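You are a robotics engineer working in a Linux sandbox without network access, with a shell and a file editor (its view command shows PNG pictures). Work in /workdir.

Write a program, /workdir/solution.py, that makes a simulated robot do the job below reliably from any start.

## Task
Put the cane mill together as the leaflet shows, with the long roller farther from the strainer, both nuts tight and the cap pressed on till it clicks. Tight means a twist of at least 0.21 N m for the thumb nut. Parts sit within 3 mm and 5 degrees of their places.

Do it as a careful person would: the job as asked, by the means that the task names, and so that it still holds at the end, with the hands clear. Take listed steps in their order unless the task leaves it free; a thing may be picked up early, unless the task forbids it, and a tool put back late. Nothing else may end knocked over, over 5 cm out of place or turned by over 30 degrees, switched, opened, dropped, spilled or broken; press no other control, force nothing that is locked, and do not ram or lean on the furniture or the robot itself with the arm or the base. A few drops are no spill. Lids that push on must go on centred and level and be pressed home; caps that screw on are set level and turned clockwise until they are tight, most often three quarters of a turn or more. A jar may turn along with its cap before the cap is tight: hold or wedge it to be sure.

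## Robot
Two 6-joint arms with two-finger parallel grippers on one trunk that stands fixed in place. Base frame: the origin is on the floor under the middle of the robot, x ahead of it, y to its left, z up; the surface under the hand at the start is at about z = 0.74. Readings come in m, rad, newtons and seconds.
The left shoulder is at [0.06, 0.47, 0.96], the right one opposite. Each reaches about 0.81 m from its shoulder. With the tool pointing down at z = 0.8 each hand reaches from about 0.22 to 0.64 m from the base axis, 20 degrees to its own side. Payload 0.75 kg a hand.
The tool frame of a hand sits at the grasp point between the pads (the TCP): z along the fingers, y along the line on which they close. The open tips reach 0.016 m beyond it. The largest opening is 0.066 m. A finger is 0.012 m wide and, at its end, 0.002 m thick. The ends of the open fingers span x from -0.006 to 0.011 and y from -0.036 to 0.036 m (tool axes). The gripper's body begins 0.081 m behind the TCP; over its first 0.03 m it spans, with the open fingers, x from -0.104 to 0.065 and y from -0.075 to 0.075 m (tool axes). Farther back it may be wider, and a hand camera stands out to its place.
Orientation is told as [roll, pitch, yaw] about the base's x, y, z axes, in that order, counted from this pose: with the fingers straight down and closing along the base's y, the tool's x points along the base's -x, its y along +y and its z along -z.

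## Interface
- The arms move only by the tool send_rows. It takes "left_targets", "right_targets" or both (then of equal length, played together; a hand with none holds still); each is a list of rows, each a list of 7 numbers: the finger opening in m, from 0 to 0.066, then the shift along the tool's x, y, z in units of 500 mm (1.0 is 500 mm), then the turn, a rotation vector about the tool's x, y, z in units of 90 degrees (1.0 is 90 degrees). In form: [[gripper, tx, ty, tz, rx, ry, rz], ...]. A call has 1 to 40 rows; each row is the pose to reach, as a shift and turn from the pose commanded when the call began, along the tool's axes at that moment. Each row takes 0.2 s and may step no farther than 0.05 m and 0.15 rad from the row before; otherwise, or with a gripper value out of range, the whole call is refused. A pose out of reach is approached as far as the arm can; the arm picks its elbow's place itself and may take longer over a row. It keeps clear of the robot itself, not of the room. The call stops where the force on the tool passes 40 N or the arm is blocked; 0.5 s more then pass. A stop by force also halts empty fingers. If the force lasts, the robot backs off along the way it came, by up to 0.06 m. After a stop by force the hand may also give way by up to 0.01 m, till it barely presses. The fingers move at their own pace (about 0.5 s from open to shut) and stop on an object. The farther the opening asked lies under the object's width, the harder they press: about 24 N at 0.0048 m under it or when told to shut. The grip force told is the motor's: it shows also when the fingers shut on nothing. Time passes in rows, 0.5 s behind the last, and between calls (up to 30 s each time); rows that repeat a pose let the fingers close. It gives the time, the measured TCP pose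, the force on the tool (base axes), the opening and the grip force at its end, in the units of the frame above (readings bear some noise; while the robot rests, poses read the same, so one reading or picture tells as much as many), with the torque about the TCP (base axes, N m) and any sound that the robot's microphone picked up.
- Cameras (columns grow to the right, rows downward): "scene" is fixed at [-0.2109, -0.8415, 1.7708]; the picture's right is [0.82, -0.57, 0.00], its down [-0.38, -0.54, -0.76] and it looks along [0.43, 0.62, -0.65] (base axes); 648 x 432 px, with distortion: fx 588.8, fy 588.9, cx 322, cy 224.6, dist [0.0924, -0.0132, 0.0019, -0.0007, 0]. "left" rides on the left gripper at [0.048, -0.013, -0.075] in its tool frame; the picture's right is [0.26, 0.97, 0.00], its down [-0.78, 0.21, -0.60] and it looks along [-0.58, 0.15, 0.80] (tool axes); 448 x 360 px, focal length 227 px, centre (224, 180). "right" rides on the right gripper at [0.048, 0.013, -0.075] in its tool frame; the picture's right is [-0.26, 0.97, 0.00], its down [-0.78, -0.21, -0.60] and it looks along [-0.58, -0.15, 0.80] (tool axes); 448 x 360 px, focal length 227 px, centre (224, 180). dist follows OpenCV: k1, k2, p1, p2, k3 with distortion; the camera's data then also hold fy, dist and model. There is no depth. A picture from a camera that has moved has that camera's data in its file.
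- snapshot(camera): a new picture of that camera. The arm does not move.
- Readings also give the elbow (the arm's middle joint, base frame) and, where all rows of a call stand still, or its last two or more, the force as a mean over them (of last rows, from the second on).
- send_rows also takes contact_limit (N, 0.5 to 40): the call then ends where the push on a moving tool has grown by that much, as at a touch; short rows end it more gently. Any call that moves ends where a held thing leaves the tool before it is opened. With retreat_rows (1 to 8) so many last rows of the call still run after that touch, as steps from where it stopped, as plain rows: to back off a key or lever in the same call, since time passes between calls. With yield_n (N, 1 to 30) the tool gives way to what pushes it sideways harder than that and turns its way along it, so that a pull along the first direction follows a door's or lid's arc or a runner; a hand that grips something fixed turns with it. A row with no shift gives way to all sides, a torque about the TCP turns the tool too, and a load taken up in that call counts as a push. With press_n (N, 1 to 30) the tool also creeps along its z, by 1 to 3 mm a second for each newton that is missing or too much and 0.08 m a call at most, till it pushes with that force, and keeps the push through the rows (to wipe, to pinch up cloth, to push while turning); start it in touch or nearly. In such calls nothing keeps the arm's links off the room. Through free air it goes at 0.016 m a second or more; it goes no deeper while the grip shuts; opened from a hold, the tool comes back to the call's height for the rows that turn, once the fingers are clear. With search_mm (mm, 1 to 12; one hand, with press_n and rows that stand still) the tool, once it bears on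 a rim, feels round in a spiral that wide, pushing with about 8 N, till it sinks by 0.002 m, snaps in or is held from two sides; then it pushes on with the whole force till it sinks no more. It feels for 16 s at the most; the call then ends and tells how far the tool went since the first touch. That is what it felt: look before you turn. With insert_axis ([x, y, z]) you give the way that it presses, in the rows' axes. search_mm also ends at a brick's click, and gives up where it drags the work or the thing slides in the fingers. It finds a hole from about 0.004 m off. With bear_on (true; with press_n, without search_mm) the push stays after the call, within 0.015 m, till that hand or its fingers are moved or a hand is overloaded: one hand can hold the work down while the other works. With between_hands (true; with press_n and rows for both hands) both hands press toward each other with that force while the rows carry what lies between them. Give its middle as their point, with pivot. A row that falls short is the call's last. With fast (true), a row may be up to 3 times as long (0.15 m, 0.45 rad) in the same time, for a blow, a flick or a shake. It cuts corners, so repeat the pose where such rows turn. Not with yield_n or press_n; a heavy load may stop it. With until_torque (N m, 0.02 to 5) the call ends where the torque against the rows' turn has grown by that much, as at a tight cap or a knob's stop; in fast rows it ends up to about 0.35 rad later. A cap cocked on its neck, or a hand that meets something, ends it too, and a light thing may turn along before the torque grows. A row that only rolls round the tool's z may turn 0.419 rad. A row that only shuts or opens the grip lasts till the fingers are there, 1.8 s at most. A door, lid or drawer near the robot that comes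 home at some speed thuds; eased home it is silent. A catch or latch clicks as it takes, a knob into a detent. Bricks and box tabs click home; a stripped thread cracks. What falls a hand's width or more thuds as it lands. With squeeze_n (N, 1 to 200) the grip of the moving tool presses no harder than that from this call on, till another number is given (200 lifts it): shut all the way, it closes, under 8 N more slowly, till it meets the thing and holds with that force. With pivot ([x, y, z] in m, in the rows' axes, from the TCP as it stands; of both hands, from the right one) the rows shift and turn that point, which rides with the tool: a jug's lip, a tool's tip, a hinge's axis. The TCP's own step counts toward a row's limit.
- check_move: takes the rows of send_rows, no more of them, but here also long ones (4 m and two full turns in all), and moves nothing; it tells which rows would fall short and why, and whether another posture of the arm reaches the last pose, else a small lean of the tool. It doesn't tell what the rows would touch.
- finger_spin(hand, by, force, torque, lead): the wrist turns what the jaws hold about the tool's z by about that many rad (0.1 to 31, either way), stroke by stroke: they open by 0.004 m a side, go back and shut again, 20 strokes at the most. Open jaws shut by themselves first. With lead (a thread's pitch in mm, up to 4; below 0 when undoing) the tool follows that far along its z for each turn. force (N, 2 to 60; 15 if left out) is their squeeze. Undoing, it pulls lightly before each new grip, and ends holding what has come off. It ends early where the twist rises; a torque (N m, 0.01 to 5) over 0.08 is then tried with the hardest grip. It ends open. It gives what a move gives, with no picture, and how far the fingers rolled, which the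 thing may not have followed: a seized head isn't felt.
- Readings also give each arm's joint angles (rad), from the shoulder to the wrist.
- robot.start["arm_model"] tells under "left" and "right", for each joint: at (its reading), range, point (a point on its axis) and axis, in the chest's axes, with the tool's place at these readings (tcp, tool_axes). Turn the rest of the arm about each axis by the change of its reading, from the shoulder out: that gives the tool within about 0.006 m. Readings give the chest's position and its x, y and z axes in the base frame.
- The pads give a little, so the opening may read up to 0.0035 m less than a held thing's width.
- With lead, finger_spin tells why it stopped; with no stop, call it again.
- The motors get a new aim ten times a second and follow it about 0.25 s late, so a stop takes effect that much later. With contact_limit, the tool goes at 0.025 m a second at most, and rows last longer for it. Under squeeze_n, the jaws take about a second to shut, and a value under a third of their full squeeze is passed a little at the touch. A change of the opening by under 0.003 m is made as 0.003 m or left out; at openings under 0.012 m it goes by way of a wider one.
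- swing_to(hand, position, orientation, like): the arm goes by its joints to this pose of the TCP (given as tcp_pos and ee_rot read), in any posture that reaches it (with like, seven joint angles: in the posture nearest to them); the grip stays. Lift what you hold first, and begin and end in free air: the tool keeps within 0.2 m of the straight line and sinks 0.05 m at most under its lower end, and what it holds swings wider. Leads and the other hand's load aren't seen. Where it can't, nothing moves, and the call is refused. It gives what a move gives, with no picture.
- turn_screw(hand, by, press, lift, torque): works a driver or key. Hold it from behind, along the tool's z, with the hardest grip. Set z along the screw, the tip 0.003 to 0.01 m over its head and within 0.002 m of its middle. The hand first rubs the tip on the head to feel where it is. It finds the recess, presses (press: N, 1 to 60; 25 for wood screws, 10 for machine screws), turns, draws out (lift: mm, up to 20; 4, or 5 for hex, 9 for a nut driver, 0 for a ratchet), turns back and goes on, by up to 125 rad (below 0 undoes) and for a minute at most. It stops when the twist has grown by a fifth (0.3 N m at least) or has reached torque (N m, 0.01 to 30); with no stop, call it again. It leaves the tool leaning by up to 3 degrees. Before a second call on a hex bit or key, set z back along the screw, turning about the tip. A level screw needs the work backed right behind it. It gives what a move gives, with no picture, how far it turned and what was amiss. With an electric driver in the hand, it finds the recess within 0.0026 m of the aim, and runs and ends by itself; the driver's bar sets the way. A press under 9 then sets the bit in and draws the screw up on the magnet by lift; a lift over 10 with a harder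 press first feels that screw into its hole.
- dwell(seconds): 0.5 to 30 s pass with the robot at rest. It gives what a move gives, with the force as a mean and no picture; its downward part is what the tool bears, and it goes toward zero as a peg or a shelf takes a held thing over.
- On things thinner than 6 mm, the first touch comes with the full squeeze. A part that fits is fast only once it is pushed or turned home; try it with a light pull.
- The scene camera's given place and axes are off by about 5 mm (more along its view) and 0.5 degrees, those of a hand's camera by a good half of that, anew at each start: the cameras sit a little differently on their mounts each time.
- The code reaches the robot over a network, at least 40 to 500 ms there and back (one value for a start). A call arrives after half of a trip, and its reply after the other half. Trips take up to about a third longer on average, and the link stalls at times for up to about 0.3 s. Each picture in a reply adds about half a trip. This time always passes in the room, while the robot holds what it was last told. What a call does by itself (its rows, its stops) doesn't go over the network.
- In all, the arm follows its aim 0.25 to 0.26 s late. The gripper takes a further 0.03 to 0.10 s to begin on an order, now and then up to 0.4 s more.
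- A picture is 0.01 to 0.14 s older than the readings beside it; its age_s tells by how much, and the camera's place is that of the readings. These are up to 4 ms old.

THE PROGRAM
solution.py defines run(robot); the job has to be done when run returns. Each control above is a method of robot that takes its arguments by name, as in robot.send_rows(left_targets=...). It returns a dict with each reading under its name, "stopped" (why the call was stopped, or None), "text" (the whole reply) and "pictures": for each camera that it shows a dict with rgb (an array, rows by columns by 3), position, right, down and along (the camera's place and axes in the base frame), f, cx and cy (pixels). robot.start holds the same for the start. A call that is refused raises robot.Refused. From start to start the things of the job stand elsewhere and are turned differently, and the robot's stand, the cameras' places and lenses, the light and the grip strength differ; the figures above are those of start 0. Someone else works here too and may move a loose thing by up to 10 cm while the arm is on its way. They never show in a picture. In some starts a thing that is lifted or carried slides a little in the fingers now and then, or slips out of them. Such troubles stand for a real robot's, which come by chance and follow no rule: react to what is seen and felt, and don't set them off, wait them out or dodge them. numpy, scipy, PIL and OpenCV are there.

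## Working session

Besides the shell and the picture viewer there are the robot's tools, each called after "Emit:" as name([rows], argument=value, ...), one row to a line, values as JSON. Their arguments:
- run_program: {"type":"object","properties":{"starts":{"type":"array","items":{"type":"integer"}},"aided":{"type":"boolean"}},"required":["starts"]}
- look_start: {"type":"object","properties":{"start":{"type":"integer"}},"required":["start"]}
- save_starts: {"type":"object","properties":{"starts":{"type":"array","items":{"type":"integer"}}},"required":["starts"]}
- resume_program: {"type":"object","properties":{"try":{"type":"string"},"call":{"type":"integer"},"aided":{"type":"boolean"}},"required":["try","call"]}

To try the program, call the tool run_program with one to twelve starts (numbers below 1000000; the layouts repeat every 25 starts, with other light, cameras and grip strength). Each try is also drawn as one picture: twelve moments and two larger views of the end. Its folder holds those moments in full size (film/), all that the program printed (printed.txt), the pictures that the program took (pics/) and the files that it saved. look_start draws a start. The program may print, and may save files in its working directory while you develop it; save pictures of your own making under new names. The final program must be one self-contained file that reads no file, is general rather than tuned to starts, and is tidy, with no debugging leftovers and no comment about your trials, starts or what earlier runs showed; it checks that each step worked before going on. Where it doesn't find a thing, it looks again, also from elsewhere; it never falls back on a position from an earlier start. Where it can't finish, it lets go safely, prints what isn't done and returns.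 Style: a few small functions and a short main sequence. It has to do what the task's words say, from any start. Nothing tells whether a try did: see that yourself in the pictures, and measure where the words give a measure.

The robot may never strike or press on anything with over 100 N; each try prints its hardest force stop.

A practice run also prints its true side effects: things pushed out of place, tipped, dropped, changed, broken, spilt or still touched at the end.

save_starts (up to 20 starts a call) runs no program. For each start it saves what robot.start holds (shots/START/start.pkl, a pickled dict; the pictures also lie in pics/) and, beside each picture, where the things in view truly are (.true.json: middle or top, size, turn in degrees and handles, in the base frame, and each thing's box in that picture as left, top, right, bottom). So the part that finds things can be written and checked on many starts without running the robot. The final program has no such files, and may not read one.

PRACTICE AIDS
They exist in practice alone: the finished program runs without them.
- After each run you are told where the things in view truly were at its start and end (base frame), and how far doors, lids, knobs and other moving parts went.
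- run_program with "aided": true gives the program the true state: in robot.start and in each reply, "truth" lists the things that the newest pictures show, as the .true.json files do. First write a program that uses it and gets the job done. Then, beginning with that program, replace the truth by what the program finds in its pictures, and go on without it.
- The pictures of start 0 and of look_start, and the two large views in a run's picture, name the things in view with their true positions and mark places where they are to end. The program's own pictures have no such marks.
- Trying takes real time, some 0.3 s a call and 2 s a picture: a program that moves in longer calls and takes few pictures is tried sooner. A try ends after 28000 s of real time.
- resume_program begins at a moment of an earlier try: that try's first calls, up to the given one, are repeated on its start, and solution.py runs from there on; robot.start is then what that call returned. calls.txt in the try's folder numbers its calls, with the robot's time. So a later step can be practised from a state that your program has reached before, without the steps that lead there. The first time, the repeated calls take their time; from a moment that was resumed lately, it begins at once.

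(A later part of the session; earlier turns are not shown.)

```bash
cd /workdir && cat src/k_hold.py src/l_survey.py
```

```text
# ---------------------------------------------------------------- a part in the fingers

LEEWAY = {"bridge": (0.004, 0.003), "guide": (0.008, 0.008), "gear": (0.008, 0.015), "crank": (0.008, 0.015)}
TIP_CORNERS = np.array([[8.6, 0, 16], [-1.2, 0, 16]]) * MM
STRAIGHT = np.zeros(3)


def grasp_for(plan):
    """The planned grasp, on the part as it was last seen, with the fingertips off the ground."""
    part, period = plan.part, 2 * np.pi / SYMMETRY.get(plan.part.kind, 1000)
    T = part.pose @ pose(yaw=period * np.rint(yaw_of(inverse(part.pose) @ plan.start) / period)) @ plan.tool
    return raised(T, max(0, edge_points(part.shape)[:, 2].min() + 0.0012 - apply(T, TIP_CORNERS)[:, 2].min()))


def take(cell, plan):
    """Comes down on a part, looking twice on the way, and lifts it. Stops short if it lies otherwise than planned."""
    arm, part, planned = plan.arm, plan.part, grasp_for(plan)
    height = max(0.045, edge_points(part.shape)[:, 2].max() + 0.03 - planned[2, 3])
    while height > 0.03 and arm.ease(arm.backward(raised(planned, height))) < 0.1:
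        height -= 0.01
    cell.travel(arm, moved(raised(planned, height), -0.004 * arm.outward(planned)), cell.terrain())
    cell.sight_part(arm.look(), part, lookalikes(part.kind, part.pose), 0.01, 30)
    if np.linalg.norm(difference(grasp_for(plan), planned) / np.repeat([0.015, 0.25], 3)) > 1:
        return None
    arm.glide(raised(grasp_for(plan), 0.012), plan.grip.opening)
    cell.sight_part(arm.look(), part, [part.pose], 0.003, 6)
    grasp = grasp_for(plan)
    for _ in range(3):
        arm.nudge(grasp)
        if np.linalg.norm(apply(arm.tool, PAD) - apply(grasp, PAD)) < 0.002:
            break
    P(' grasp err', mm(difference(arm.tool, grasp))); truth(part)  # dbg
    arm.grip(0, 4)
    cell.hold = Hold(cell, arm, part, plan.grip)
    cell.hold.lift()
    return cell.hold


class Hold:
    """A part in the fingers. Its goal is given in the world as this arm sees it."""

    def __init__(self, cell, arm, part, grip):
        self.cell, self.arm, self.part, self.grip = cell, arm, part, grip
        self.pose, self.goal = inverse(arm.tool) @ part.pose, part.pose

    @property
    def shape(self):
        return SHAPES[self.part.kind].at(self.pose)

    @property
    def error(self):
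        return difference(self.arm.tool @ self.pose, self.goal)

    @property
    def firm(self):
        return self.arm.opening == 0 and max(self.grip.width - 0.004, 0.001) < self.arm.width < self.grip.width + 0.004

    def check(self):
        if not self.firm:
            raise Setback(f"the {self.part.kind} is not in the fingers")

    def tool_for(self, height):
        return raised(self.goal, height) @ inverse(self.pose)

    def look(self):
        """Takes a picture and finds in it how the part now sits in the fingers."""
        self.check()
        view, shape = self.arm.look(), SHAPES[self.part.kind]
        camera, view.camera = view.camera, self.arm.mount
        T, found, _ = fit(shape, self.pose, [view], [0.002, 0.0015, 0.002, 0.02, 0.04, 0.02], search=5, reaches=(4, 3, 2))
        if found < 0.55:
            swings = [pose(PAD, about(1, angle)) @ pose(-PAD) @ self.pose for angle in np.arange(-0.48, 0.5, 0.08)]
            wide = max((fit(shape, guess, [view], [0.004, 0.001, 0.004, 0.02, 0.06, 0.02], search=12, reaches=(6, 4, 3, 2)) for guess in swings),
                       key=lambda result: result[1])
            P('  wide %.2f -> %.2f' % (found, wide[1]))  # dbg
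            T, found, _ = wide if wide[1] > found + 0.05 else (T, found, _)
        d = difference(T, self.pose)  # dbg
        if found < .55 or np.abs(d[:3]).max() > .001 or np.abs(d[3:]).max() > .02: P(' hand', mm(d), 'f %.2f' % found, 'w', mm(self.arm.width))  # dbg
        note('hand', self.arm, view, self.part.kind, T, found, self.cell)  # dbg
        self.pose, view.camera = T, camera
        return view

    def lift(self):
        self.check()
        self.arm.burden = WEIGHTS.get(self.part.kind, 0.0)
        P(' lift moment %.1f' % self.arm.moment(self.arm.q + self.arm.misreading(self.arm.q), self.arm.burden))  # dbg
        self.arm.follow(self.arm.column(self.arm.q)[1:3])
        self.look()

    def choose_goal(self, goals, drop=0.0, rise=0.03, hover=0.0):
        """Takes the goal that suits the way the part is held. Tells whether any does."""
        arm, tools = self.arm, goals @ inverse(self.pose)
        q = np.nan_to_num(arm.backward(raised(tools, hover)) - arm.misreading(arm.q))
        merit = merits(arm, self.cell.terrain(self.part), raised(tools, drop), self.grip.opening, rise - drop, 1.5)
        merit = np.minimum(merit, (q[:, 1] - arm.steepest) / 0.04 + 0.3)
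        best = np.argmax(merit - 0.03 * np.abs(q[:, 3] - arm.q[3]) - np.linalg.norm(tools[:, :3, 3] - arm.tool[:3, 3], axis=1))
        P(' goal merit %.2f' % merit[best])  # dbg
        self.goal = goals[best]
        return merit[best] > -0.2

    def hover(self, height):
        """Carries the part to over its goal, at least this high, and as high as it takes to keep well clear."""
        arm, terrain, balls = self.arm, self.cell.terrain(self.part), np.r_[gripper_balls(self.arm.width), load_balls(self.shape)]
        heights = height + np.arange(0, 0.1, 0.004)
        tools = np.array([self.tool_for(h) for h in heights])
        T = tools[np.argmax(np.minimum(terrain.clearance(tools, balls), 0.02) - 0.05 * heights + np.minimum(arm.ease(arm.backward(tools)), 0))]
        self.cell.travel(arm, moved(T, -0.004 * arm.outward(T)), terrain, self.shape)

    def step(self, height, probe=STRAIGHT, free=True):
        """Brings the part to a height over its goal, shifted and turned by the probe."""
        T = moved(raised(self.goal, height), [*probe[:2], 0], probe[2] * UP) @ inverse(self.pose)
        self.arm.nudge(T, self.pose[:3, 3], LEEWAY.get(self.part.kind, (0.008, 0.05)), free=free)

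    def centre(self, height, probe, tries):
        """Comes down to a height in ever shorter steps, till the part is right over its goal."""
        log = []  # dbg
        for count in range(tries):
            error = self.error
            off = np.linalg.norm(error[:2] - probe[:2]) + abs(error[5] - probe[2]) * {"bridge": 0.09, "gear": 0.01, "crank": 0.01}.get(self.part.kind, 0)
            if off < 0.0006 + 0.0001 * count and height - 0.0015 < error[2] < height + 0.002:
                break
            self.step(max(height, 0.6 * height + 0.4 * error[2] - 0.0005), probe)
            log.append(mm(self.error[:3]).tolist())  # dbg
        P(' centre', log, mm(self.error[3:]))  # dbg

    def sink(self, height, probe=STRAIGHT):
        """Lowers the part to a height, with a wiggle if it catches. Tells whether it got there."""
        self.step(height - 0.0025, probe, free=False)
        log = [mm(self.error[:3]).tolist()]  # dbg
        for size in (0.0012, 0.0022):
            if self.error[2] > height:
                self.arm.wiggle(size, self.pose[:3, 3])
                log.append(mm(self.error[:3]).tolist())  # dbg
        P(' sink', mm(height), log, mm(self.error[3:]))  # dbg
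        self.check()
        return self.error[2] <= height

    def release(self):
        self.arm.grip(self.grip.opening - 0.002)
        self.arm.burden, self.cell.hold = 0.0, None
        self.arm.relax()
        self.arm.follow(self.arm.column(self.arm.q)[1:3])

    def put_down(self, spots=()):
        """Sets the part down on one of these spots, or else wherever there is room, upright if it can."""
        arm = self.arm
        choices = itertools.chain([np.array(spots)], (self.cell.spots(self.part, tilt) for tilt in np.radians([0, 90, 180])))
        if not any(len(goals) and self.choose_goal(goals) for goals in choices):
            raise Setback(f"there is no room to put the {self.part.kind} down")
        self.cell.travel(arm, arm.true_pose(arm.column(arm.readings_for(self.tool_for(0)))[1]), self.cell.terrain(self.part), self.shape)
        self.look()
        arm.glide(self.tool_for(0.006))
        arm.glide(self.tool_for(-0.0015), step=0.003, free=False)
        P(' put down', mm(self.goal[:3, 3]), mm(self.error))  # dbg
        self.part.pose = moved(self.goal, [*self.error[:2], 0])
        self.release()
        if 0.5 < tilt_of(self.goal) < 2.6:
            self.cell.parts.remove(self.part)
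            look_about(self.cell, self.goal[:3, 3])


# ---------------------------------------------------------------- taking stock

# Where each hand looks over the table from: its reach (m), its heading toward the middle, its tilt and its spin (degrees).
LOOKOUTS = [(0.27, 12, -5, 0), (0.27, 52, -5, 0), (0.38, 70, 3, 0), (0.38, 44, 3, 0), (0.38, 16, 3, 0), (0.5, 28, 10, 0), (0.5, 54, 14, 0),
            (0.65, 56, 33, 170), (0.65, 34, 33, 170), (0.65, 10, 33, 170)]
# Views of one place: the distance (m), the heading against the straight way, the least tilt and the spin (rad).
MILL_VIEWS = [(0.3, 0.7, 0.25, 0.5), (0.27, 0, 0.3, 1), (0.26, 0, 0.45, 0), (0.27, 0, 0.3, -1), (0.3, -0.7, 0.25, -0.5), (0.36, 0, 0.6, 0)]
STEEP_VIEWS = [(0.26, 0.9, 0, 0), (0.26, 0, -0.3, 0), (0.26, -0.9, 0, 0), (0.26, -0.2, 0.1, 1.5), (0.26, 0, 0.1, 2.8)]
PLAINEST = ["bridge", "crank", "gear", "bush", "cap", "strainer", SHORT, LONG, "guide", "nut"]


def tour(cell, arm, tools):
    """Takes a picture from each tool pose, keeping above all that may stand on the table."""
    cell.use(arm)
    terrain, shots = Terrain([STAND, UNKNOWN] + cell.fixtures + cell.shapes()), []
    for T in tools:
        cell.travel(arm, T, terrain, rungs=RUNGS)
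        shots.append(arm.snapshot())
    if arm.mount is arm.given_mount:
        find_mount(arm, [picture for picture, _ in shots])
    return [arm.view(*shot) for shot in shots]


def look_round(cell, arm):
    tools, inward, swerve = [], -np.sign(arm.shoulder[1]), cell.dice.uniform(-0.15, 0.15) * (cell.mill is not None or cell.setbacks > 0)
    for reach, *angles in LOOKOUTS:
        heading, tilt, spin = np.radians(angles) * [inward, 1, inward] + [swerve, 0, 0]
        tools.append(pose(arm.shoulder * [1, 1, 0] + about(2, heading) @ [reach, 0, 1.03], aimed(heading, tilt) @ about(2, spin)))
    return tour(cell, arm, tools)


def look_closely(cell, arm, target, choices):
    terrain, (x, y, _), tools = Terrain([UNKNOWN] + cell.fixtures + cell.shapes()), arm.outward(pose(target)), []
    for distance, heading, tilt, spin in choices:
        axes = aimed(np.full(10, np.arctan2(y, x) + heading), tilt + 0.1 * np.arange(10)) @ about(2, spin)
        options = np.array([pose(target - R @ apply(arm.mount, unit(np.array([0, -0.3, 1])) * distance), R) for R in axes])
        options = raised(options, np.maximum(0.045 - terrain.clearance(options, gripper_balls(OPEN)), 0))
        tools += list(options[arm.ease(arm.backward(options)) > 0.4][:1])
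    return tour(cell, arm, tools)


def nearest_arms(cell, place):
    return sorted(cell.arms, key=lambda arm: np.linalg.norm(place - arm.shoulder) - 0.08 * (arm is cell.busy))


def find_bearings(cell):
    """Finds the mill and learns the arms' errors from it. Gives the views taken."""
    rounds = [look_round(cell, arm) for arm in cell.arms]
    mill, found = max(map(find_mill, rounds), key=lambda sight: sight[1])
    P('mill seen', mm(mill[:2, 3]), mm(yaw_of(mill)), found)  # dbg
    if found < 0.4:
        raise Setback("the mill is nowhere to be seen")
    views = sum(rounds + [look_closely(cell, arm, apply(mill, 0.05 * UP), MILL_VIEWS) for arm in cell.arms[::-1]], [])
    cell.mill = calibrate(cell.arms, views, mill)
    return views


def unexplained(cell, views):
    """The room as the views show it, with all known things faded."""
    volume = Volume(views, max(edge_points(shape)[:, 2].max() for shape in cell.shapes()) - TABLE_Z + 0.02)
    for shape, kind in zip(cell.shapes(), ["base"] + [part.kind for part in cell.parts]):
        volume.explain(shape, PAINT.get(kind, "steel"))
    if cell.table is None:
        cell.fixtures, cell.table = find_fixtures(volume, cell.mill)
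    for shape in cell.fixtures:
        volume.explain(shape, "bronze")
    return volume


def identify(cell, views, seat=None):
    """Finds the missing parts in the views, first those that stand plainly upright. What is in doubt gets a closer look."""
    volume, rollers = unexplained(cell, views), {LONG, SHORT} <= set(cell.missing())

    def find(room, kind, places, fallen):
        hints = [raised(T, height) for height in (0, 0.008) for T in cell.goals(seat)[:1]] if seat and seat.kind == kind else []
        return find_part(room, SHORT if rollers and kind == LONG else kind, cell.terrain(), sum(cell.shapes(), Shape()), places, fallen, hints)

    for fallen in (False, True, True):
        for kind in sorted(cell.missing(), key=lambda kind: (fallen and kind not in WEIGHTS, PLAINEST.index(kind))):
            T, found = find(volume, kind, cell.table, fallen)
            P(' found', kind, fallen, 'f %.2f' % found, mm(T[:3, 3]), round(np.degrees(tilt_of(T))))  # dbg
            if found > (0.3 if fallen else 0.58):
                volume.explain(SHAPES[kind].at(T), PAINT.get(kind, "steel"))
            if fallen and 0.3 < found < 0.62:
                middle = edge_points(SHAPES[kind].at(T)).mean(0)
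                closer = unexplained(cell, look_closely(cell, nearest_arms(cell, middle)[0], middle, STEEP_VIEWS))
                T, found = find(closer, kind, cell.table[np.linalg.norm(cell.table - middle[:2], axis=1) < 0.06], True)
                P('  closer', 'f %.2f' % found, mm(T[:3, 3]), round(np.degrees(tilt_of(T))))  # dbg
            if found > (0.48 if fallen else 0.58):
                cell.parts.append(Part(kind, T))
    if rollers and len(both := cell.loose(LONG) + cell.loose(SHORT)) == 2:
        long = longest([part.pose for part in both], views, BASE.at(cell.mill))
        both[long].kind, both[1 - long].kind = LONG, SHORT


def survey(cell):
    views = find_bearings(cell)
    identify(cell, views)
    if cell.missing():
        identify(cell, sum((look_round(cell, arm) for arm in cell.arms), views[-12:]))
    places = np.array([part.pose[:2, 3] for part in cell.parts] + [cell.mill[:2, 3]])
    cell.area = np.maximum(places.min(0), [0.25, -0.5]), np.minimum(places.max(0), [0.58, 0.5])


def recheck(cell, views, place):
    """Follows the mill if it has moved, and forgets the loose parts near a place that are no longer there."""
    assembly, doubt = cell.assembly(), [0.004, 0.004, 0.001, 0.002, 0.002, 0.02]
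    T, found, count = fit(assembly, cell.mill, best_views(views, cell.mill, 3), doubt, search=8)
    if count > 200 and found < 0.3 and (sight := find_mill(views))[1] > 0.45:
        T, found, count = fit(assembly, sight[0], best_views(views, sight[0], 3), doubt, search=8)
    P(' recheck mill', mm(difference(T, cell.mill)), 'f %.2f' % found, count)  # dbg
    if count > 400 and found > 0.4 and np.linalg.norm(difference(T, cell.mill) / np.repeat([0.003, 0.02], 3)) > 1:
        change = pose([*T[:2, 3], TABLE_Z], yaw=yaw_of(T)) @ inverse(cell.mill)
        cell.mill = change @ cell.mill
        for part in cell.parts:
            part.pose = change @ part.pose if part.seat else part.pose
    for part in [part for part in cell.parts if not part.seat and np.linalg.norm((part.pose[:3, 3] - place)[:2]) < 0.12]:
        others = sum(cell.shapes(part), Shape())
        _, found, count = fit(SHAPES[part.kind], part.pose, best_views(views, part.pose, 3, others), [0.003] * 3 + [0.02] * 3, others, search=4)
        if count > 60 and found < 0.35:
            P(' gone', part.kind, found)  # dbg
            cell.parts.remove(part)


def look_about(cell, place, seat=None):
    """Brings what is known up to date near a place."""
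    views, place = [], np.r_[place[:2], min(cell.terrain().heights(place[None])[0], TABLE_Z + 0.08)]
    for arm in nearest_arms(cell, place):
        views += look_closely(cell, arm, place, STEEP_VIEWS)
        if len(views) > 2:
            recheck(cell, views, place)
            if cell.missing():
                identify(cell, views, seat)
            if not cell.missing():
                return
```

```bash
cd /workdir && cat src/m_steps.py src/n_nuts.py src/o_main.py
```

```text
# ---------------------------------------------------------------- putting parts in their seats

# Shifts to try where a part catches, with a turn in units of what each kind can bear.
PROBES = np.c_[np.r_[[[0, 0]] * 2, 1.3 * polygon(5)[[0, 2, 4, 1, 3]], 2.6 * polygon(7, 0.4)[[0, 3, 6, 2, 5, 1, 4]]] * MM,
               [0, 0, 1, -1, 0, 2, -2, 0, 1, -1, 0, 1, -1, 0]]
PROBE_TURNS = {"bridge": 0.005, "guide": 0.015, "gear": 0.06, "crank": 0.06}
# What is pressed home: the height of its top, the fingers' opening and their sways (mm).
PRESSES = {"bush": (19, 21, (9, -2, 6)), "cap": (16.5, 3, ())}


class Insertion:
    """Brings a held part into its seat, by where the hand's camera sees the mill."""

    def __init__(self, hold, seat, rehearsed=None):
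        self.hold, self.cell, self.seat, self.blind = hold, hold.cell, seat, rehearsed is not None
        if not hold.choose_goal(self.cell.goals(seat), seat.drop - 0.0025, seat.rise, 0.1 * (seat.kind in WEIGHTS)):
            raise Setback(f"the {seat.kind} cannot be set in as it is held")
        self.place, self.seen = inverse(self.cell.mill) @ hold.goal, rehearsed if self.blind else self.cell.mill
        self.probes = PROBES * [1, 1, PROBE_TURNS.get(seat.kind, 0)]
        hold.goal = self.seen @ self.place

    def look(self):
        hold = self.hold
        view = hold.look()
        cover = hold.shape.at(hold.arm.tool)
        self.seen = self.cell.sight_mill(view, self.seen, cover, 0.05 if self.blind else 1)
        hold.goal = self.seen @ self.place
        if self.seat.shaft:
            shaft = self.cell.sight_turn(view, self.cell.seated(self.seat.shaft)[0], self.seen, cover)
            self.place = self.place @ pose(yaw=wrap(yaw_of(inverse(hold.goal) @ shaft), np.pi / 2) * (self.seat.kind in KEYED))
            hold.goal = self.seen @ self.place
            hold.goal[:2, 3] = apply(shaft, [0, 0, 0.13])[:2]
        P(' mill', mm(difference(self.seen, self.cell.mill))[:3], 'f %.2f' % self.cell.found, 'ERR', mm(self.hold.error))  # dbg

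    def approach(self):
        hold, gate = self.hold, self.seat.gates[0]
        hold.hover(gate + 0.012)
        self.look()
        if hold.error[2] > gate + 0.035:
            hold.step(hold.error[2] - 0.008)
        hold.step(min(hold.error[2] - 0.002, gate + 0.009))
        self.look()

    def thread(self, gate):
        """Gets the part past a height at which it may catch. Gives the probe that did it."""
        hold, depth = self.hold, max(gate - 0.003, self.seat.drop)
        for count, probe in enumerate(self.probes):
            if count:
                hold.arm.relax()
                hold.step(gate + 0.005, probe)
                self.look()
            hold.centre(gate + 0.002, probe, 4 if gate == self.seat.gates[0] else 3)
            truth(hold.part, hold.goal)  # dbg
            if hold.sink(depth, probe) and hold.look() and hold.error[2] < depth + 0.0015:
                return probe
        hold.step(self.seat.rise)
        raise Setback(f"the {self.seat.kind} does not go in")

    def mesh(self, other):
        """Turns the held gear, and its roller with it, till its teeth stand over the other gear's gaps."""
        hold, roller = self.hold, self.cell.seated(self.seat.shaft)[0]
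        hold.sink(0.016)
        self.cell.sight_turn(hold.look(), other, self.seen, hold.shape.at(hold.arm.tool))
        turn = wrap(np.pi / 12 - yaw_of(inverse(self.cell.mill) @ other.pose) - yaw_of(self.place), np.pi / 6)
        P(' mesh %.1f' % np.degrees(turn))  # dbg
        self.place, roller.pose = self.place @ pose(yaw=turn), roller.pose @ pose(yaw=turn)
        hold.goal = hold.goal @ pose(yaw=turn + np.clip(turn, -0.07, 0.07))
        hold.arm.glide(hold.tool_for(0.013))
        hold.goal = hold.goal @ pose(yaw=-np.clip(turn, -0.07, 0.07))

    def lower(self, probe):
        """Takes the part down the rest of the way."""
        hold, drop = self.hold, self.seat.drop
        for height in np.linspace(hold.error[2], drop, 1 + int(np.ceil(max(hold.error[2] - drop, 0) / 0.009)))[1:]:
            if not any(hold.sink(height, probe + extra) or hold.error[2] < drop + 0.0015 for extra in self.probes[1:8]):
                hold.step(self.seat.rise)
                raise Setback(f"the {self.seat.kind} does not go down")

    def run(self):
        hold, seat = self.hold, self.seat
        self.approach()
        probe = [self.thread(gate) for gate in seat.gates][-1] * [1, 1, 0]
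        for other in self.cell.seated("gear") if seat.kind == "gear" else ():
            self.mesh(other)
        self.lower(probe)
        hold.arm.clicked = False
        if seat.kind == "cap":
            hold.arm.lean(8, hold.pose[:3, 3])
            P(' cap', mm(hold.error)); truth(hold.part, hold.goal)  # dbg
        hold.part.pose, hold.part.seat = self.cell.mill @ self.place, seat
        hold.release()


def inspect(cell, arm, part):
    """A seated part's place and its pose, as the hand's camera sees them. A part that is not there is forgotten."""
    view = arm.look()
    seen = cell.sight_mill(view, cell.mill, part.shape, without=part)
    place, others = seen @ inverse(cell.mill) @ part.pose, cell.assembly(part).at(seen)
    guesses = [raised(T, height) for height in (0, 0.006, 0.012) for T in lookalikes(part.kind, place) if T[2, 2] > 0]
    T, found, _ = max((fit(SHAPES[part.kind], guess, [view], [0.0007, 0.0007, 0.003, 0.03, 0.03, 0.1], others, search=4) for guess in guesses),
                      key=lambda result: result[1])
    note('placed', arm, view, part.kind, T, found, cell)  # dbg
    P(' placed', mm(difference(T, place)), 'f %.2f %.2f' % (cell.found, found)); truth(part)  # dbg
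    if found < 0.38:
        cell.parts.remove(part)
        raise Setback(f"the {part.kind} is not in its seat")
    if part.kind not in ("bridge", "guide"):
        part.pose = part.pose @ pose(yaw=yaw_of(inverse(place) @ T))
    return place, T


def lowest_corner(axes):
    """The point of the fingertips that meets a level face first."""
    weights = np.exp(-(TIP_CORNERS - TIP_CORNERS.mean(0)) @ axes[2] / 0.001)
    return weights @ TIP_CORNERS / weights.sum()


def stand_over(cell, part):
    """Brings a hand over a seated part, from where its fingertips can come down on the part's top. Gives that arm."""
    top, opening, _ = PRESSES.get(part.kind, (edge_points(SHAPES[part.kind])[:, 2].max() / MM, 30, ()))
    heading, tilt = (angles.ravel() for angles in np.meshgrid(np.arange(HEADINGS) * 2 * np.pi / HEADINGS, np.radians(TILTS[3:11])))
    tools = np.array([pose(apply(part.pose, top * MM * UP) - axes @ lowest_corner(axes), axes) for axes in aimed(heading, tilt)])
    terrain, choices = cell.terrain(part), []
    for arm in cell.arms:
        q = np.nan_to_num(arm.backward(tools))
        scores = np.minimum(merits(arm, terrain, tools, opening * MM + 0.004, 0.035), 0.5) - 0.4 * tilt - 0.1 * np.abs(q[:, 3])
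        scores += 0.2 * (arm is cell.busy) - 0.03 * np.abs(q - arm.q).sum(1) + cell.whim() * cell.dice.random(len(q))
        choices.append((scores.max(), arm, tools[scores.argmax()]))
    _, arm, T = max(choices, key=lambda choice: choice[0])
    P(' stand over', arm.side, '%.2f tilt %.0f' % (_, np.degrees(np.pi - tilt_of(T))))  # dbg
    cell.use(arm)
    cell.travel(arm, moved(raised(T, 0.035), -0.004 * arm.outward(T)), cell.terrain())
    return arm


def press(arm, T, kind, force):
    """Sets the fingertips down on a part in this pose, toward its high side, leans on it and rises again."""
    (top, opening, sways), axes = PRESSES[kind], arm.tool[:3, :3]
    ahead = unit(np.cross(axes[:, 1], UP))
    ahead *= np.sign(ahead @ arm.outward(T))
    point, tip = apply(T, top * MM * UP) + ahead * np.clip(-0.08 * T[:3, 2] @ ahead, -0.005, 0.005) * bool(sways), lowest_corner(axes)
    tool = pose(point - axes @ tip, axes)
    arm.glide(raised(tool, 0.012), max(opening * MM, 0.034 * bool(sways)))
    arm.nudge(raised(tool, 0.006), tip, opening=opening * MM)
    arm.nudge(raised(tool, 0.002), tip)
    arm.nudge(raised(tool, -0.002), tip)
    err = lambda A: mm((apply(A, tip) - point) @ np.c_[ahead, np.cross(UP, ahead), UP]); before = err(arm.tool)  # dbg
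    arm.lean(force, tip, [ahead * sway * MM for sway in sways])
    P(' leant', before, err(arm.tool))  # dbg
    arm.glide(raised(arm.tool, 0.01))
    arm.glide(raised(tool, 0.035), OPEN)


def press_home(cell, part):
    """Presses a bush till it sits flat, or the cap till it clicks, a little harder each time."""
    clicked = cell.busy.clicked
    arm = stand_over(cell, part)
    for count, force in enumerate((13, 14, 16, 18, 20, 22, 0)):
        place, T = inspect(cell, arm, part)
        flat = (T - place)[2, 3] < 0.0013 + 0.0003 * count and tilt_of(inverse(place) @ T) < 0.04 + 0.007 * count
        if (clicked or arm.clicked) if part.kind == "cap" else flat:
            return
        if force:
            press(arm, T, part.kind, force)
    raise Setback(f"the {part.kind} does not go home")


def check_seated(cell, part):
    """Makes sure that a part has come down in its seat; if not, it counts as loose again."""
    arm = cell.busy if cell.setbacks == 0 else stand_over(cell, part)
    for _ in range(2):
        place, T = inspect(cell, arm, part)
        if (T - place)[2, 3] < 0.0035:
            return
        arm = stand_over(cell, part)
    part.pose, part.seat = part.pose @ inverse(place) @ T, None
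    raise Setback(f"the {part.kind} sits too high")


# ---------------------------------------------------------------- turning the nuts down

LEAD, NUT_OPENING = 1.25 * MM / (2 * np.pi), 0.042
STROKE_STEP, FIRM_TWIST, TIGHT_TWIST = 0.1, 0.3, 0.42
STROKE_TILTS = (0, 15, 22, 30, 38, 45)


def longest_run(flags):
    bounds = np.flatnonzero(np.diff(np.r_[0, flags, 0])).reshape(-1, 2)
    return slice(*max(bounds, key=np.diff, default=(0, 0)))


def plan_stroke(cell, nut):
    """The arm that can make the longest clockwise stroke round a nut, and its tool poses in the nut's frame."""
    terrain, choices = cell.terrain(nut), []
    for arm, tilt in itertools.product(cell.arms, np.radians(STROKE_TILTS)):
        x, y, _ = arm.outward(nut.pose) @ nut.pose[:3, :3]
        pad, height = PAD * [tilt > 0, 1, 1], 0.0055 + 0.005 * (np.cos(tilt) + np.sin(tilt))
        tools = np.array([pose(height * UP - axes @ pad, axes) for axes in aimed(np.arctan2(y, x) - np.arange(-2.8, 2.8, STROKE_STEP), tilt)])
        stroke = tools[longest_run(merits(arm, terrain, raised(nut.pose, 0.003) @ tools, NUT_OPENING, 0.01) > 0.15)]
        choices.append((len(stroke) - 6 * tilt, arm, stroke))
    _, arm, stroke = max(choices, key=lambda choice: choice[0] if len(choice[2]) > 3 else -99)
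    if len(stroke) <= 3:
        raise Setback("the nut is out of reach")
    return arm, stroke


class Tightening:
    """Turns a nut down its post: in long strokes while it is high, then in short steps, reading the twist."""

    def __init__(self, cell, nut):
        self.cell, self.nut, (self.arm, self.stroke) = cell, nut, plan_stroke(cell, nut)
        self.at, self.last = len(self.stroke) // 2, len(self.stroke) - 1
        P(' stroke', self.arm.side, len(self.stroke), 'tilt %.0f' % np.degrees(np.pi - tilt_of(self.stroke[0])))  # dbg
        cell.use(self.arm)
        cell.travel(self.arm, raised(nut.pose, THREAD + 0.025) @ self.stroke[self.at], cell.terrain())
        self.measure()

    def measure(self):
        """Looks at the nut. Its height is counted from the turns made, unless it is seen to be quite another."""
        nut, planned = self.nut, self.nut.pose
        self.place, T = inspect(self.cell, self.arm, nut)
        nut.pose, height = planned, (T - self.place)[2, 3]
        if height > THREAD + 0.004:
            nut.pose, nut.seat = raised(planned, height), None
            raise Setback("the nut is not on its thread")
        if abs(height - nut.height) > 0.0025:
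            nut.height = max(height - 0.0015, 0)

    def tool_at(self, index):
        return raised(self.place, max(self.nut.height, 0)) @ self.stroke[index]

    def swing(self, end, **options):
        way = 1 if end > self.at else -1
        path, self.at = [self.arm.readings_for(self.tool_at(index)) for index in range(self.at, end + way, way)[1:]], end
        self.arm.follow(path, pace=0.95, **options)

    def let_go(self):
        self.arm.grip(NUT_OPENING, 1)
        self.arm.relax()

    def regrip(self):
        self.let_go()
        self.swing(0)
        for _ in range(3):
            if np.linalg.norm(difference(self.arm.tool @ pose(PAD), self.tool_at(0) @ pose(PAD))[:3]) < 0.0025:
                break
            self.arm.nudge(self.tool_at(0), leeway=(0.008, 0.05))
        self.arm.grip(0, 1)
        if not 0.025 < self.arm.width < 0.033:
            raise Setback("the fingers missed the nut")

    def turn(self, steps):
        """Turns the nut by at most so many steps. Gives the twist (N m) at the end."""
        if self.at == self.last or self.arm.opening > 0:
            self.regrip()
        first, steps = self.at, min(steps, self.last - self.at)
        try:
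            self.swing(first + steps, free=False, **({"until_torque": 0.2} if steps > 2 else {}))
            twist = self.arm.reply[self.arm.side + "_wrist_torque"][2]
        except Setback:
            self.at = int(np.argmax(np.sum(self.stroke[:, :3, :3] * (inverse(self.place) @ self.arm.tool)[:3, :3], (1, 2))))
            twist = FIRM_TWIST
            self.let_go()
        self.nut.height -= (self.at - first) * STROKE_STEP * LEAD
        P(' turned', steps, mm(self.nut.height), 'w', mm(self.arm.width), mm(difference(self.arm.tool, self.tool_at(self.at))[:3]), twist)  # dbg
        return twist

    def run(self):
        """Turns till the twist is high, or till the pads slip over the lobes, having twisted as hard as they can."""
        twists = np.zeros(1)
        self.arm.glide(self.tool_at(self.at), NUT_OPENING)
        while twists[-1] < TIGHT_TWIST and np.sum(twists[-14:] > FIRM_TWIST) < 6 and self.nut.height > -0.002:
            free_run = int((self.nut.height / LEAD - 1.8) / STROKE_STEP)
            twists = np.r_[twists, self.turn(1 if twists[-6:].max() > FIRM_TWIST - 0.04 else max(free_run, 2))]
        tight = self.nut.height > -0.002
        self.nut.height = max(self.nut.height, 0)
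        self.let_go()
        self.arm.follow(self.arm.column(self.arm.q)[1:3], OPEN)
        self.measure()
        if not tight or self.nut.height > 0.002:
            raise Setback("the nut is not tight yet")


# ---------------------------------------------------------------- the job

MOST_ACTIONS, MOST_SETBACKS = 20, 7


def rehearse(cell, plan):
    """The bridge hides the mill from the hand that holds it, so that hand looks at the mill beforehand, from the same posture."""
    cell.travel(plan.arm, raised(plan.goal @ plan.tool, plan.seat.gates[0]), cell.terrain())
    return cell.sight_mill(plan.arm.look(), cell.mill)


def carry(cell, plan):
    """Takes a part to its seat, or to a spot on the way there."""
    P('=====', plan.part.kind, plan.arm.side, 'seat' if plan.seat else 'RELAY', 'score %.2f' % plan.score, 'w', mm(plan.grip.width), 'from', mm(plan.start[:3, 3]), 'tilts', [round(180 - np.degrees(tilt_of(T @ plan.tool))) for T in (plan.start, plan.goal)], 't', plan.arm.reply['time_s'])  # dbg
    cell.use(plan.arm)
    rehearsed = rehearse(cell, plan) if plan.seat and plan.part.kind == "bridge" else None
    hold = take(cell, plan)
    if hold and plan.seat:
        Insertion(hold, plan.seat, rehearsed).run()
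    elif hold:
        hold.put_down([plan.goal])


def secure(cell, part):
    if part.kind == "nut":
        Tightening(cell, part).run()
    elif part.kind in PRESSES:
        press_home(cell, part)
    else:
        check_seated(cell, part)


def free_hand(cell):
    """Puts down what is still in the fingers, or forgets what has left them."""
    arm = cell.busy
    if cell.hold and cell.hold.firm:
        arm.relax()
        cell.hold.put_down()
    elif cell.hold:
        cell.parts.remove(cell.hold.part)
        arm.burden, cell.hold = 0.0, None
    if arm.opening == 0:
        arm.grip(min(arm.width + 0.01, OPEN))
    arm.relax()


def recover(cell, seat):
    """Looks where things went wrong. A part that has fallen into its seat counts as put there."""
    place = cell.busy.tool[:3, 3]
    free_hand(cell)
    look_about(cell, place, None if cell.occupant(seat) else seat)
    for part in [] if cell.occupant(seat) else cell.loose(seat.kind):
        T = min(cell.goals(seat), key=lambda goal: np.linalg.norm(difference(goal, part.pose)))
        gap = difference(part.pose, T)
        if np.linalg.norm(gap[:2]) < 0.004 and gap[2] < (0.016 if seat.kind in (*PRESSES, "nut") else 0.003) and np.linalg.norm(gap[3:5]) < 0.25:
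            part.pose, part.seat = T, seat


def advance(cell, seat):
    """Does the next thing toward filling a seat. Tells when it is done."""
    if cell.area is None:
        survey(cell)
    elif part := cell.occupant(seat):
        secure(cell, part)
        return True
    elif cell.loose(seat.kind):
        carry(cell, choose(cell, seat))
    else:
        identify(cell, sum((look_round(cell, arm) for arm in cell.arms), []), seat)
        if not cell.loose(seat.kind):
            raise Setback(f"the {seat.kind} is nowhere to be seen")
    return False


def fill(cell, seat):
    """Tells whether the seat got filled."""
    cell.setbacks, troubled = 0, False
    for _ in range(MOST_ACTIONS):
        try:
            if troubled and cell.area is not None:
                recover(cell, seat)
            troubled = False
            if advance(cell, seat):
                return True
        except Setback as trouble:
            print(f"{seat.kind}: {trouble}")
            P('SETBACK', trouble)  # dbg
            cell.setbacks, troubled = cell.setbacks + 1, True
            if cell.setbacks > MOST_SETBACKS:
                break
    return False


def withdraw(cell):
    for _ in range(3):
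        try:
            free_hand(cell)
            return cell.park(cell.busy)
        except Setback as trouble:
            print(f"withdrawing: {trouble}")


def run(robot):
    cell, left = Cell(robot), list(SEATS)
    while left and fill(cell, left[0]):
        left.pop(0)
    withdraw(cell)
    print("Not done: " + ", ".join(seat.kind for seat in left) if left else "The mill is put together.")
```

```bash
cd /workdir && cat dev/rec.py dev/aid.py dev/world.py dev/sv.py dev/src.py dev/layouts.py dev/cal.py d.sh dev/t4.py
```

```text
import pickle, time, traceback, os
np.set_printoptions(precision=1, suppress=True, linewidth=200)
class Recorder:
    def __init__(s, robot):
        s.robot, s.start, s.Refused = robot, robot.start, robot.Refused; s.first = 0
        s.log = [('start', {}, s.slim(robot.start))]; s.truth = robot.start.get('truth', []); s.last = robot.start; s.views = []
    @property
    def n(s): return s.first + len(s.log) - 1
    def slim(s, r):
        d = {a: b for a, b in r.items() if a != 'pictures'}
        d['pictures'] = {c: {a: b for a, b in p.items() if a != 'rgb'} for c, p in r['pictures'].items()}
        return d
    def __getattr__(s, n):
        def call(**k):
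            r = getattr(s.robot, n)(**k)
            s.log.append((n, k, s.slim(r))); s.truth = r.get('truth', s.truth)
            if 'left_tcp_pos' in r: s.last = r
            return r
        return call
    def save(s):
        pickle.dump(s.log, open('log.pkl', 'wb')); pickle.dump(s.views, open('views.pkl', 'wb'))
class Dump(pickle.Pickler):
    def persistent_id(s, o):
        if isinstance(o, Recorder): return ('robot',)
        if isinstance(o, type) and globals().get(o.__name__) is o: return ('class', o.__name__)
        if isinstance(o, Grip): return next(('grip', k, g.index(o)) for k, g in GRIPS.items() if o in g)
class Undump(pickle.Unpickler):
    def persistent_load(s, p): return ROBOT if p[0] == 'robot' else globals()[p[1]] if p[0] == 'class' else GRIPS[p[1]][p[2]]
def checkpoint(label, **state):
    Dump(open(f'ck_{ROBOT.n}.pkl', 'wb')).dump(state); P('#ck', label)
def resumed():
    if 'arm_model' in ROBOT.start and ROBOT.start.get('time_s', 1) == 0: return None
    d, n, *at = open('/workdir/dev/resume.txt').read().split(); ROBOT.first = int(at[0] if at else n)
    return Undump(open(f'/workdir/runs/{d}/ck_{n}.pkl', 'rb')).load()
def P(*a): print(ROBOT.n, *a, file=open('dbg.txt', 'a'))
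def extra(r): return [l for l in r['text'].split('\n') if not l.startswith(('left_', 'right_', 'left joints', 'right joints', 'truth', 'chest', 'time', 'stops so'))] or ''
def mm(d): return np.round(np.asarray(d) * 1e3, 1)
def run(robot):
    global ROBOT
    ROBOT = r = Recorder(robot); t = time.time(); c = time.process_time()
    try: experiment(r)
    except Exception: print(traceback.format_exc()[-500:]); P(traceback.format_exc())
    r.save(); print('calls', r.n, 'real s', round(time.time() - t), 'cpu', round(time.process_time() - c))
def note(what, arm, v, kind, T, f, c):
    ROBOT.views.append(dict(what=what, call=ROBOT.n, side=arm.side, q=v.q, camera=v.camera, mount=arm.mount, errors=arm.errors, width=arm.width, kind=kind, T=T, f=f, picture=v.picture, mask=v.mask,
                            placed=[(p.kind, inverse(c.mill) @ p.pose) for p in c.parts if p.seated]))
def truth(part, near=None):
    T = [t for t in ROBOT.truth if NAMES.get(t['name']) == part.kind]
    if T:
        t = min(T, key=lambda t: np.linalg.norm(t['centre'] - (part.pose if near is None else near)[:3, 3])); P('  TRUTH', t['centre'], t['yaw'], t.get('tilt'), t['foot_top_z'])
def viewpoint(arm, target, distance, R):
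    ray = unit(np.array([0, -0.3, 1]))
    return pose(target - R @ (arm.mount[:3, 3] + arm.mount[:3, :3] @ ray * distance), R)
def learn(s):
    views = []; ter = s.terrain(); target = apply(s.mill, [0, 0, 0.05])
    for arm in s.arms: find_mount(arm, [ROBOT.start['pictures'][arm.side]]); s.park(arm)
    for arm in s.arms:
        mine = []; d = arm.outward(s.mill); az = np.arctan2(d[1], d[0])
        for dist, head, tilt, spin in ((.42, 0, .3, 0), (.3, .7, .25, .5), (.27, 0, .3, 1.0), (.26, 0, .45, 0), (.27, 0, .3, -1.0), (.3, -.7, .25, -.5), (.36, 0, .6, 0)):
            for extra in (0, .1, .2, .3, .4):
                T = viewpoint(arm, target, dist, aimed(az + head, tilt + extra) @ rot(UP * spin)); T = raised(T, max(0, .97 - T[2, 3]))
                if arm.ease(arm.backward(T)) > .4: break
            else: P('no view'); continue
            arm.follow([arm.readings_for(T)]); mine.append(arm.look())
        find_mount(arm, [v.picture for v in mine]); views += [(arm, v) for v in mine]; s.park(arm)
    for rd in range(3):
        S = []; F = []
        for arm, v in views:
            v.camera = arm.true_pose(v.q) @ arm.mount
            if rd == 0:
                tries = [fit(BASE, moved(s.mill, turn=v.camera[:3, 2] * a), [v], [.015] * 3 + [.04] * 3, search=28, reaches=(8, 6, 4, 2)) for a in (-.06, 0, .06)]
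                T, f, c = max(tries, key=lambda t: t[1])
            else: T, f, c = fit(BASE, s.mill, [v], [.005] * 3 + [.015] * 3, reaches=(5, 3, 2))
            S.append((arm, v.q, inverse(v.camera) @ T)); F.append(f)
        s.mill = calibrate(s.arms, S, s.mill)
    r = np.array([difference(a.true_pose(q) @ a.mount @ z @ MILL_MIDDLE, s.mill @ MILL_MIDDLE) for a, q, z in S])
    P('mill', mm(s.mill[:2, 3]), mm(yaw_of(s.mill)), 'res', mm(r.std(0)), 'found', np.round(np.mean(F), 2))
def begin(robot):
    c = Cell(robot); c.mill, parts, c.fixtures = from_truth(robot.start['truth']); c.parts = [Part(k, T) for k, T, _ in parts]
    c.fixtures.append(block(-36, 36, -85, 85, 0, 24).at(c.mill @ pose([.06, .275, 0]))); learn(c); return c
def fetch(c, seat, goals):
    k = seat.kind
    if k in KEYED: goals = turns_of(k, pose(goals[0][:3, 3], c.seated(seat.shaft)[0].pose[:3, :3]))
    for attempt in range(3):
        plan, part = max(((plan_carry(c.arms, c.terrain(p), k, p.pose, goals, seat.rise, seat.drop - .0025), p) for p in c.parts if p.kind == k and not p.seated), key=lambda t: t[0].score)
        arm = plan.arm; P('=====', SEATS.index(seat), k, arm.side, np.round(plan.info, 2), 'w', plan.grip.width); seen = None
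        if k == 'bridge':
            c.use(arm); c.travel(arm, raised(plan.goal @ plan.tool, seat.gates[0]), c.terrain()); seen = c.sight_mill(arm.look(), c.mill); P(' rehearsed', mm(difference(seen, c.mill)), c.found)
        try: hold = take(c, part, plan)
        except Setback as e:
            P('setback', e); t = min((t for t in from_truth(ROBOT.truth)[1] if t[0] == k), key=lambda t: np.linalg.norm(t[1][:3, 3] - part.pose[:3, 3])); part.pose = t[1]
            arm.glide(raised(arm.tool, .01), OPEN); continue
        hold.lift(); hold.choose_goal(goals, seat.drop - .0025, seat.rise); return Insertion(hold, seat, seen)
NAMES={'bronze bush':'bush','juice strainer':'strainer','feed guide':'guide','long roller':'long roller','short roller':'short roller','mill gear':'gear','mill bridge':'bridge','mill crank':'crank','thumb nut':'nut','shaft cap':'cap'}
MIDDLE={'bush':(0,0,9.5),'strainer':(0,0,20),'guide':(2,0,40),'long roller':(0,0,77.5),'short roller':(0,0,63.7),'gear':(0,0,11),'bridge':(0,0,5),'crank':(52.5,0,29),'nut':(0,0,8),'cap':(0,0,8.5)}
def from_truth(T):
    parts=[];mill=None;others=[]
    for t in T:
        c=np.array(t['centre']); a=np.radians(t['yaw']); k=NAMES.get(t['name'])
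        if 'base' in t['name']: mill=pose([c[0]+.018,c[1],TABLE_Z])
        elif k is None:
            s=np.array(t['size'])*500; others.append(block(-s[0],s[0],-s[1],s[1],-s[2],s[2]).at(pose(c,yaw=a)))
        else:
            R=rot(UP*(a+(np.pi/2 if k in('guide','bridge') else 0)))
            P=pose(c-R@np.array(MIDDLE[k])*MM,R)
            if t.get('tilt',0)<3: P[2,3]=TABLE_Z if abs(P[2,3]-TABLE_Z)<.003 else P[2,3]
            parts.append([k,P,t])
    return mill,parts,others
STEPS=[('bush',0,SEAT_Y,47),('bush',0,-SEAT_Y,47),('strainer',-46.2,-71.9,31.7),('long roller',0,SEAT_Y,50.3),('short roller',0,-SEAT_Y,50.3),('guide',-51,0,43.6),('bridge',0,0,136),
 ('bush',0,SEAT_Y,135.9),('bush',0,-SEAT_Y,135.9),('nut',0,POST_Y,146.6),('nut',0,-POST_Y,146.6),('gear',0,SEAT_Y,157),('gear',0,-SEAT_Y,157),('crank',0,SEAT_Y,178),('cap',0,SEAT_Y,195)]
exec(open('/workdir/dev/src.py').read()); exec(open('/workdir/dev/world.py').read()); exec(open('/workdir/dev/cal.py').read().split('np.set_printoptions(precision=2,suppress=True,linewidth=200)')[1])
def load_survey(s):
    d=pickle.load(open(glob.glob(f'/workdir/runs/*_start{s}/survey.pkl')[-1],'rb'))
    for o in d['views']: o['picture']['rgb']=cv2.imdecode(o['picture']['rgb'],1)
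    return d
class FakeArm(Linkage): pass
def mkview(arm,o):
    v=View(o['picture'],arm.mount); v.mask=finger_mask(v,o['width']); v.picture,v.q,v.arm=o['picture'],o['q'],arm; v.camera=arm.true_pose(v.q)@arm.mount; v.what=o['what']; v.file='x'; return v
def calibrated(s):
    d=load_survey(s); arms=[FakeArm(d['start'],h) for h in('left','right')]; views=[]
    for a in arms:
        mine=[o for o in d['views'] if o['side']==a.side]; find_mount(a,[o['picture'] for o in mine]); views+=[mkview(a,o) for o in mine]
    mill,parts,others=from_truth(d['truth'])
    try: e,mill=pickle.load(open(f'/tmp/cal{s}.pkl','rb')); arms[0].errors,arms[1].errors=e
    except FileNotFoundError:
      for rd in range(3):
        S=[]
        for v in views:
            if v.what!='mill': continue
            v.camera=v.arm.true_pose(v.q)@v.arm.mount
            if rd==0: T,f,c=max([fit(BASE,moved(mill,turn=v.camera[:3,2]*a),[v],[.015]*3+[.04]*3,search=28,reaches=(8,6,4,2)) for a in(-.06,0,.06)],key=lambda t:t[1])
            else: T,f,c=fit(BASE,mill,[v],[.005]*3+[.015]*3)
            S.append((v.arm,v.q,inverse(v.camera)@T))
        mill=calibrate(arms,S,mill)
      pickle.dump(([a.errors for a in arms],mill),open(f'/tmp/cal{s}.pkl','wb'))
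    for v in views: v.camera=v.arm.true_pose(v.q)@v.arm.mount
    return d,arms,views,mill,parts,others
STARTS=[0,1,2,3,4,5,11,12,18,19,21,24]
import glob,sys,pickle,time,json
sys.path.insert(0,'/workdir/dev')
for f in sorted(glob.glob('/workdir/src/*.py')): exec(compile(open(f).read(),f,'exec'))
np.set_printoptions(precision=2,suppress=True,linewidth=200)
import sys; sys.path.insert(0,'/workdir')
from lay2 import *
def layout(s):
    T=things(s)
    if s+25<40:
        for t in things(s+25):
            if not any(u['name']==t['name'] and np.linalg.norm(np.subtract(u['centre'],t['centre']))<.01 for u in T): T.append(t)
    return T
if __name__=='__main__':
  for s in range(25):
    T=layout(s); b=[t for t in T if 'base' in t['name']]
    L=np.array([.06,.47]);R=np.array([.06,-.47])
    d=lambda p:(np.linalg.norm(p[:2]-L),np.linalg.norm(p[:2]-R))
    far=[(t['name'].split()[-1][:5],'%.2f/%.2f'%d(np.array(t['centre']))) for t in T if min(d(np.array(t['centre'])))>.62 and 'base' not in t['name'] and 'leaf' not in t['name']]
    m=np.array(b[0]['centre'][:2])+[.018,0] if b else np.zeros(2)
    print(s,m.round(2),'L %.2f R %.2f'%d(m),len(T),far)
import sys,json,glob,pickle,time
sys.path.insert(0,'/workdir/dev')
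for f in ['a_geom','b_shape','d_fit']: exec(open(f'/workdir/src/{f}.py').read())
from scipy.optimize import least_squares
np.set_printoptions(precision=2,suppress=True,linewidth=200)
def camT(p): return pose(p['position'],Rotation.from_matrix(np.array([p['right'],p['down'],p['along']]).T).as_matrix())
def load(f,openmask=True):
    p=json.load(open(f[:-4]+'.json')); p['rgb']=cv2.imread(f)[...,::-1].copy()
    m=np.zeros(p['rgb'].shape[:2],np.uint8)
    if 'scene' not in f and openmask:
        polys=[np.array([[0,110],[155,108],[156,140],[45,360],[0,360]]),np.array([[448,222],[300,142],[280,168],[312,360],[448,360]])]
        if 'right' in f: polys=[np.c_[447-q[:,0],q[:,1]] for q in polys]
        cv2.fillPoly(m,polys,1)
    v=View(p,camT(p),m>0); v.file=f; return v
def draw(v,shapes,scale=2,crop=None,others=None,gam=1):
    a=cv2.resize((255*(v.rgb[...,::-1]/255.)**gam).astype(np.uint8),None,fx=scale,fy=scale,interpolation=cv2.INTER_CUBIC); U=[]
    for s in shapes:
        P,_,_=outline(s,v,others,spacing=2); u=(v.project(P)+.5)*scale-.5; U.append(u)
        for x,y in u: cv2.circle(a,(int(x*16),int(y*16)),12,(255,0,255),-1,cv2.LINE_AA,4)
    if crop:
        U=np.concatenate(U); c=((U.min(0)+U.max(0))/2) if len(U) else np.array([0,0]); a=cv2.getRectSubPix(a,(crop,crop),(int(c[0]),int(c[1])))
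    a=a[::-1,::-1].copy() if 'scene' not in getattr(v,'file','') else a
    cv2.putText(a,getattr(v,'file','')[-13:-4],(3,12),0,.4,(0,0,255)); return a
def sheet(ims,cols,out='/workdir/v/a.png'):
    h=max(a.shape[0] for a in ims);w=max(a.shape[1] for a in ims)
    S=np.zeros((h*((len(ims)+cols-1)//cols),w*cols,3),np.uint8)
    for i,a in enumerate(ims): S[i//cols*h:i//cols*h+a.shape[0],i%cols*w:i%cols*w+a.shape[1]]=a
    cv2.imwrite(out,S)
def shapefit(make,P,free,items,doubt,rounds=3,reach=2):
    """items: list of [view,T,guess]"""
    doubt=np.array(doubt)
    for rd in range(rounds):
        S=make(**P); dS=[(make(**{**P,k:P[k]+.05}).edges-S.edges)/.05 for k in free]
        H=np.eye(len(free))*1.0; g=np.zeros(len(free)); Q=[]
        for it in items:
            v,T,G=it; T,f,c=fit(S,T,[v],doubt,reaches=(reach+1,reach)); it[1]=T; Q.append(f)
            ST=S.at(T); pts,n,e=outline(ST,v,spacing=2)
            if len(pts)<10: continue
            pl,w=edge_peaks(v,v.project(pts),n,reach); lk=w*np.exp(-.5*(pl/(.5*reach))**2); b=lk.argmax(1); i=np.arange(len(b)); r=pl[i,b]; w=lk[i,b]
            J=np.einsum('ni,nij->nj',n,pixel_jacobian(v,pts,T[:3,3]))
            t=(np.linalg.norm(pts-ST.edges[e,0],axis=1)/np.linalg.norm(ST.edges[e,1]-ST.edges[e,0],axis=1))[:,None]
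            K=np.array([np.sum(J[:,:3]*((d[e,0]*(1-t)+d[e,1]*t)@T[:3,:3].T),1) for d in dS]).T
            Pr=np.diag(1/doubt**2)*2; A=J.T*w@J+Pr; B=J.T*w@K; gj=J.T*w@r+Pr@difference(G,T)
            H+=K.T*w@K-B.T@np.linalg.solve(A,B); g+=K.T*w@r-B.T@np.linalg.solve(A,gj)
        d=np.linalg.solve(H,g)
        for k,x in zip(free,d): P[k]=round(float(P[k]+1.3*x),2)
    print(P,'found',np.round(np.mean(Q),3))
    return P
#!/bin/bash
f=$(ls -d runs/*start${1:-*} | tail -1); echo $f; cut -c1-${3:-300} $f/dbg.txt | grep -v " see \|grasp err" | tail -${2:-40}
exec(open('/workdir/dev/sv.py').read())
ims=[]; show=sys.argv[1].split(',')
for s in map(int,sys.argv[2:]):
    d,arms,views,mill,parts,others=calibrated(s); t0=time.time()
    V=Volume(views,.16); known=[BASE.at(mill)]; V.explain(known[0],'steel')
    fam=[(np.eye(3),np.radians(np.arange(-30,31,2)))]
    sc,T=V.search(LEAFLET_FOOT,'steel',fam,Terrain(known),1)[0]; L=[t for t in d['truth'] if t['name']=='leaflet']
    out=['##',s,'leaflet',round(sc,2),L and (apply(T,[.096,0,0])[:2]-L[0]['centre'][:2])*1e3]
    V.table=V.table[Terrain([LEAFLET.at(T)]).heights(V.table)<TABLE_Z+.001]
    sc,T=V.search(HOLDER,'bronze',attitudes(HOLDER,[0],period=np.pi),Terrain(known),1)[0]; L=[t for t in d['truth'] if t['name']=='roller holder']
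    out+=['holder',round(sc,2),(T[:2,3]-L[0]['centre'][:2])*1e3]; known.append(HOLDER.at(T)); V.explain(known[-1],'bronze')
    for k in ['bridge','crank','gear','gear','bush','bush','bush','bush','cap','strainer','nut','nut','short roller','short roller','guide']:
        oth=sum(known[1:],known[0]); T,f=find_part(V,k,Terrain(known),oth)
        def err(T):
            return min(np.linalg.norm(apply(T,np.array(MIDDLE[kk])*MM)-t['centre']) for kk,_,t in parts if kk[-5:]==k[-5:])*1e3
        out+=['%s %.2f/%.0f'%(k[:2],f,err(T))+(' t%.0f'%np.degrees(tilt_of(T)) if tilt_of(T)>.05 else '')]
        if k[:2] in show: ims+=[draw(v,[SHAPES[k].at(T)],2.5,300,oth) for v in best_views(views,T,3)]
        known.append(SHAPES[k].at(T)); V.explain(known[-1],PAINT.get(k,'steel'))
    print(*out,'%.0fs'%(time.time()-t0))
if ims: sheet(ims,6,'/workdir/v/%s.png'%show[-1])
```

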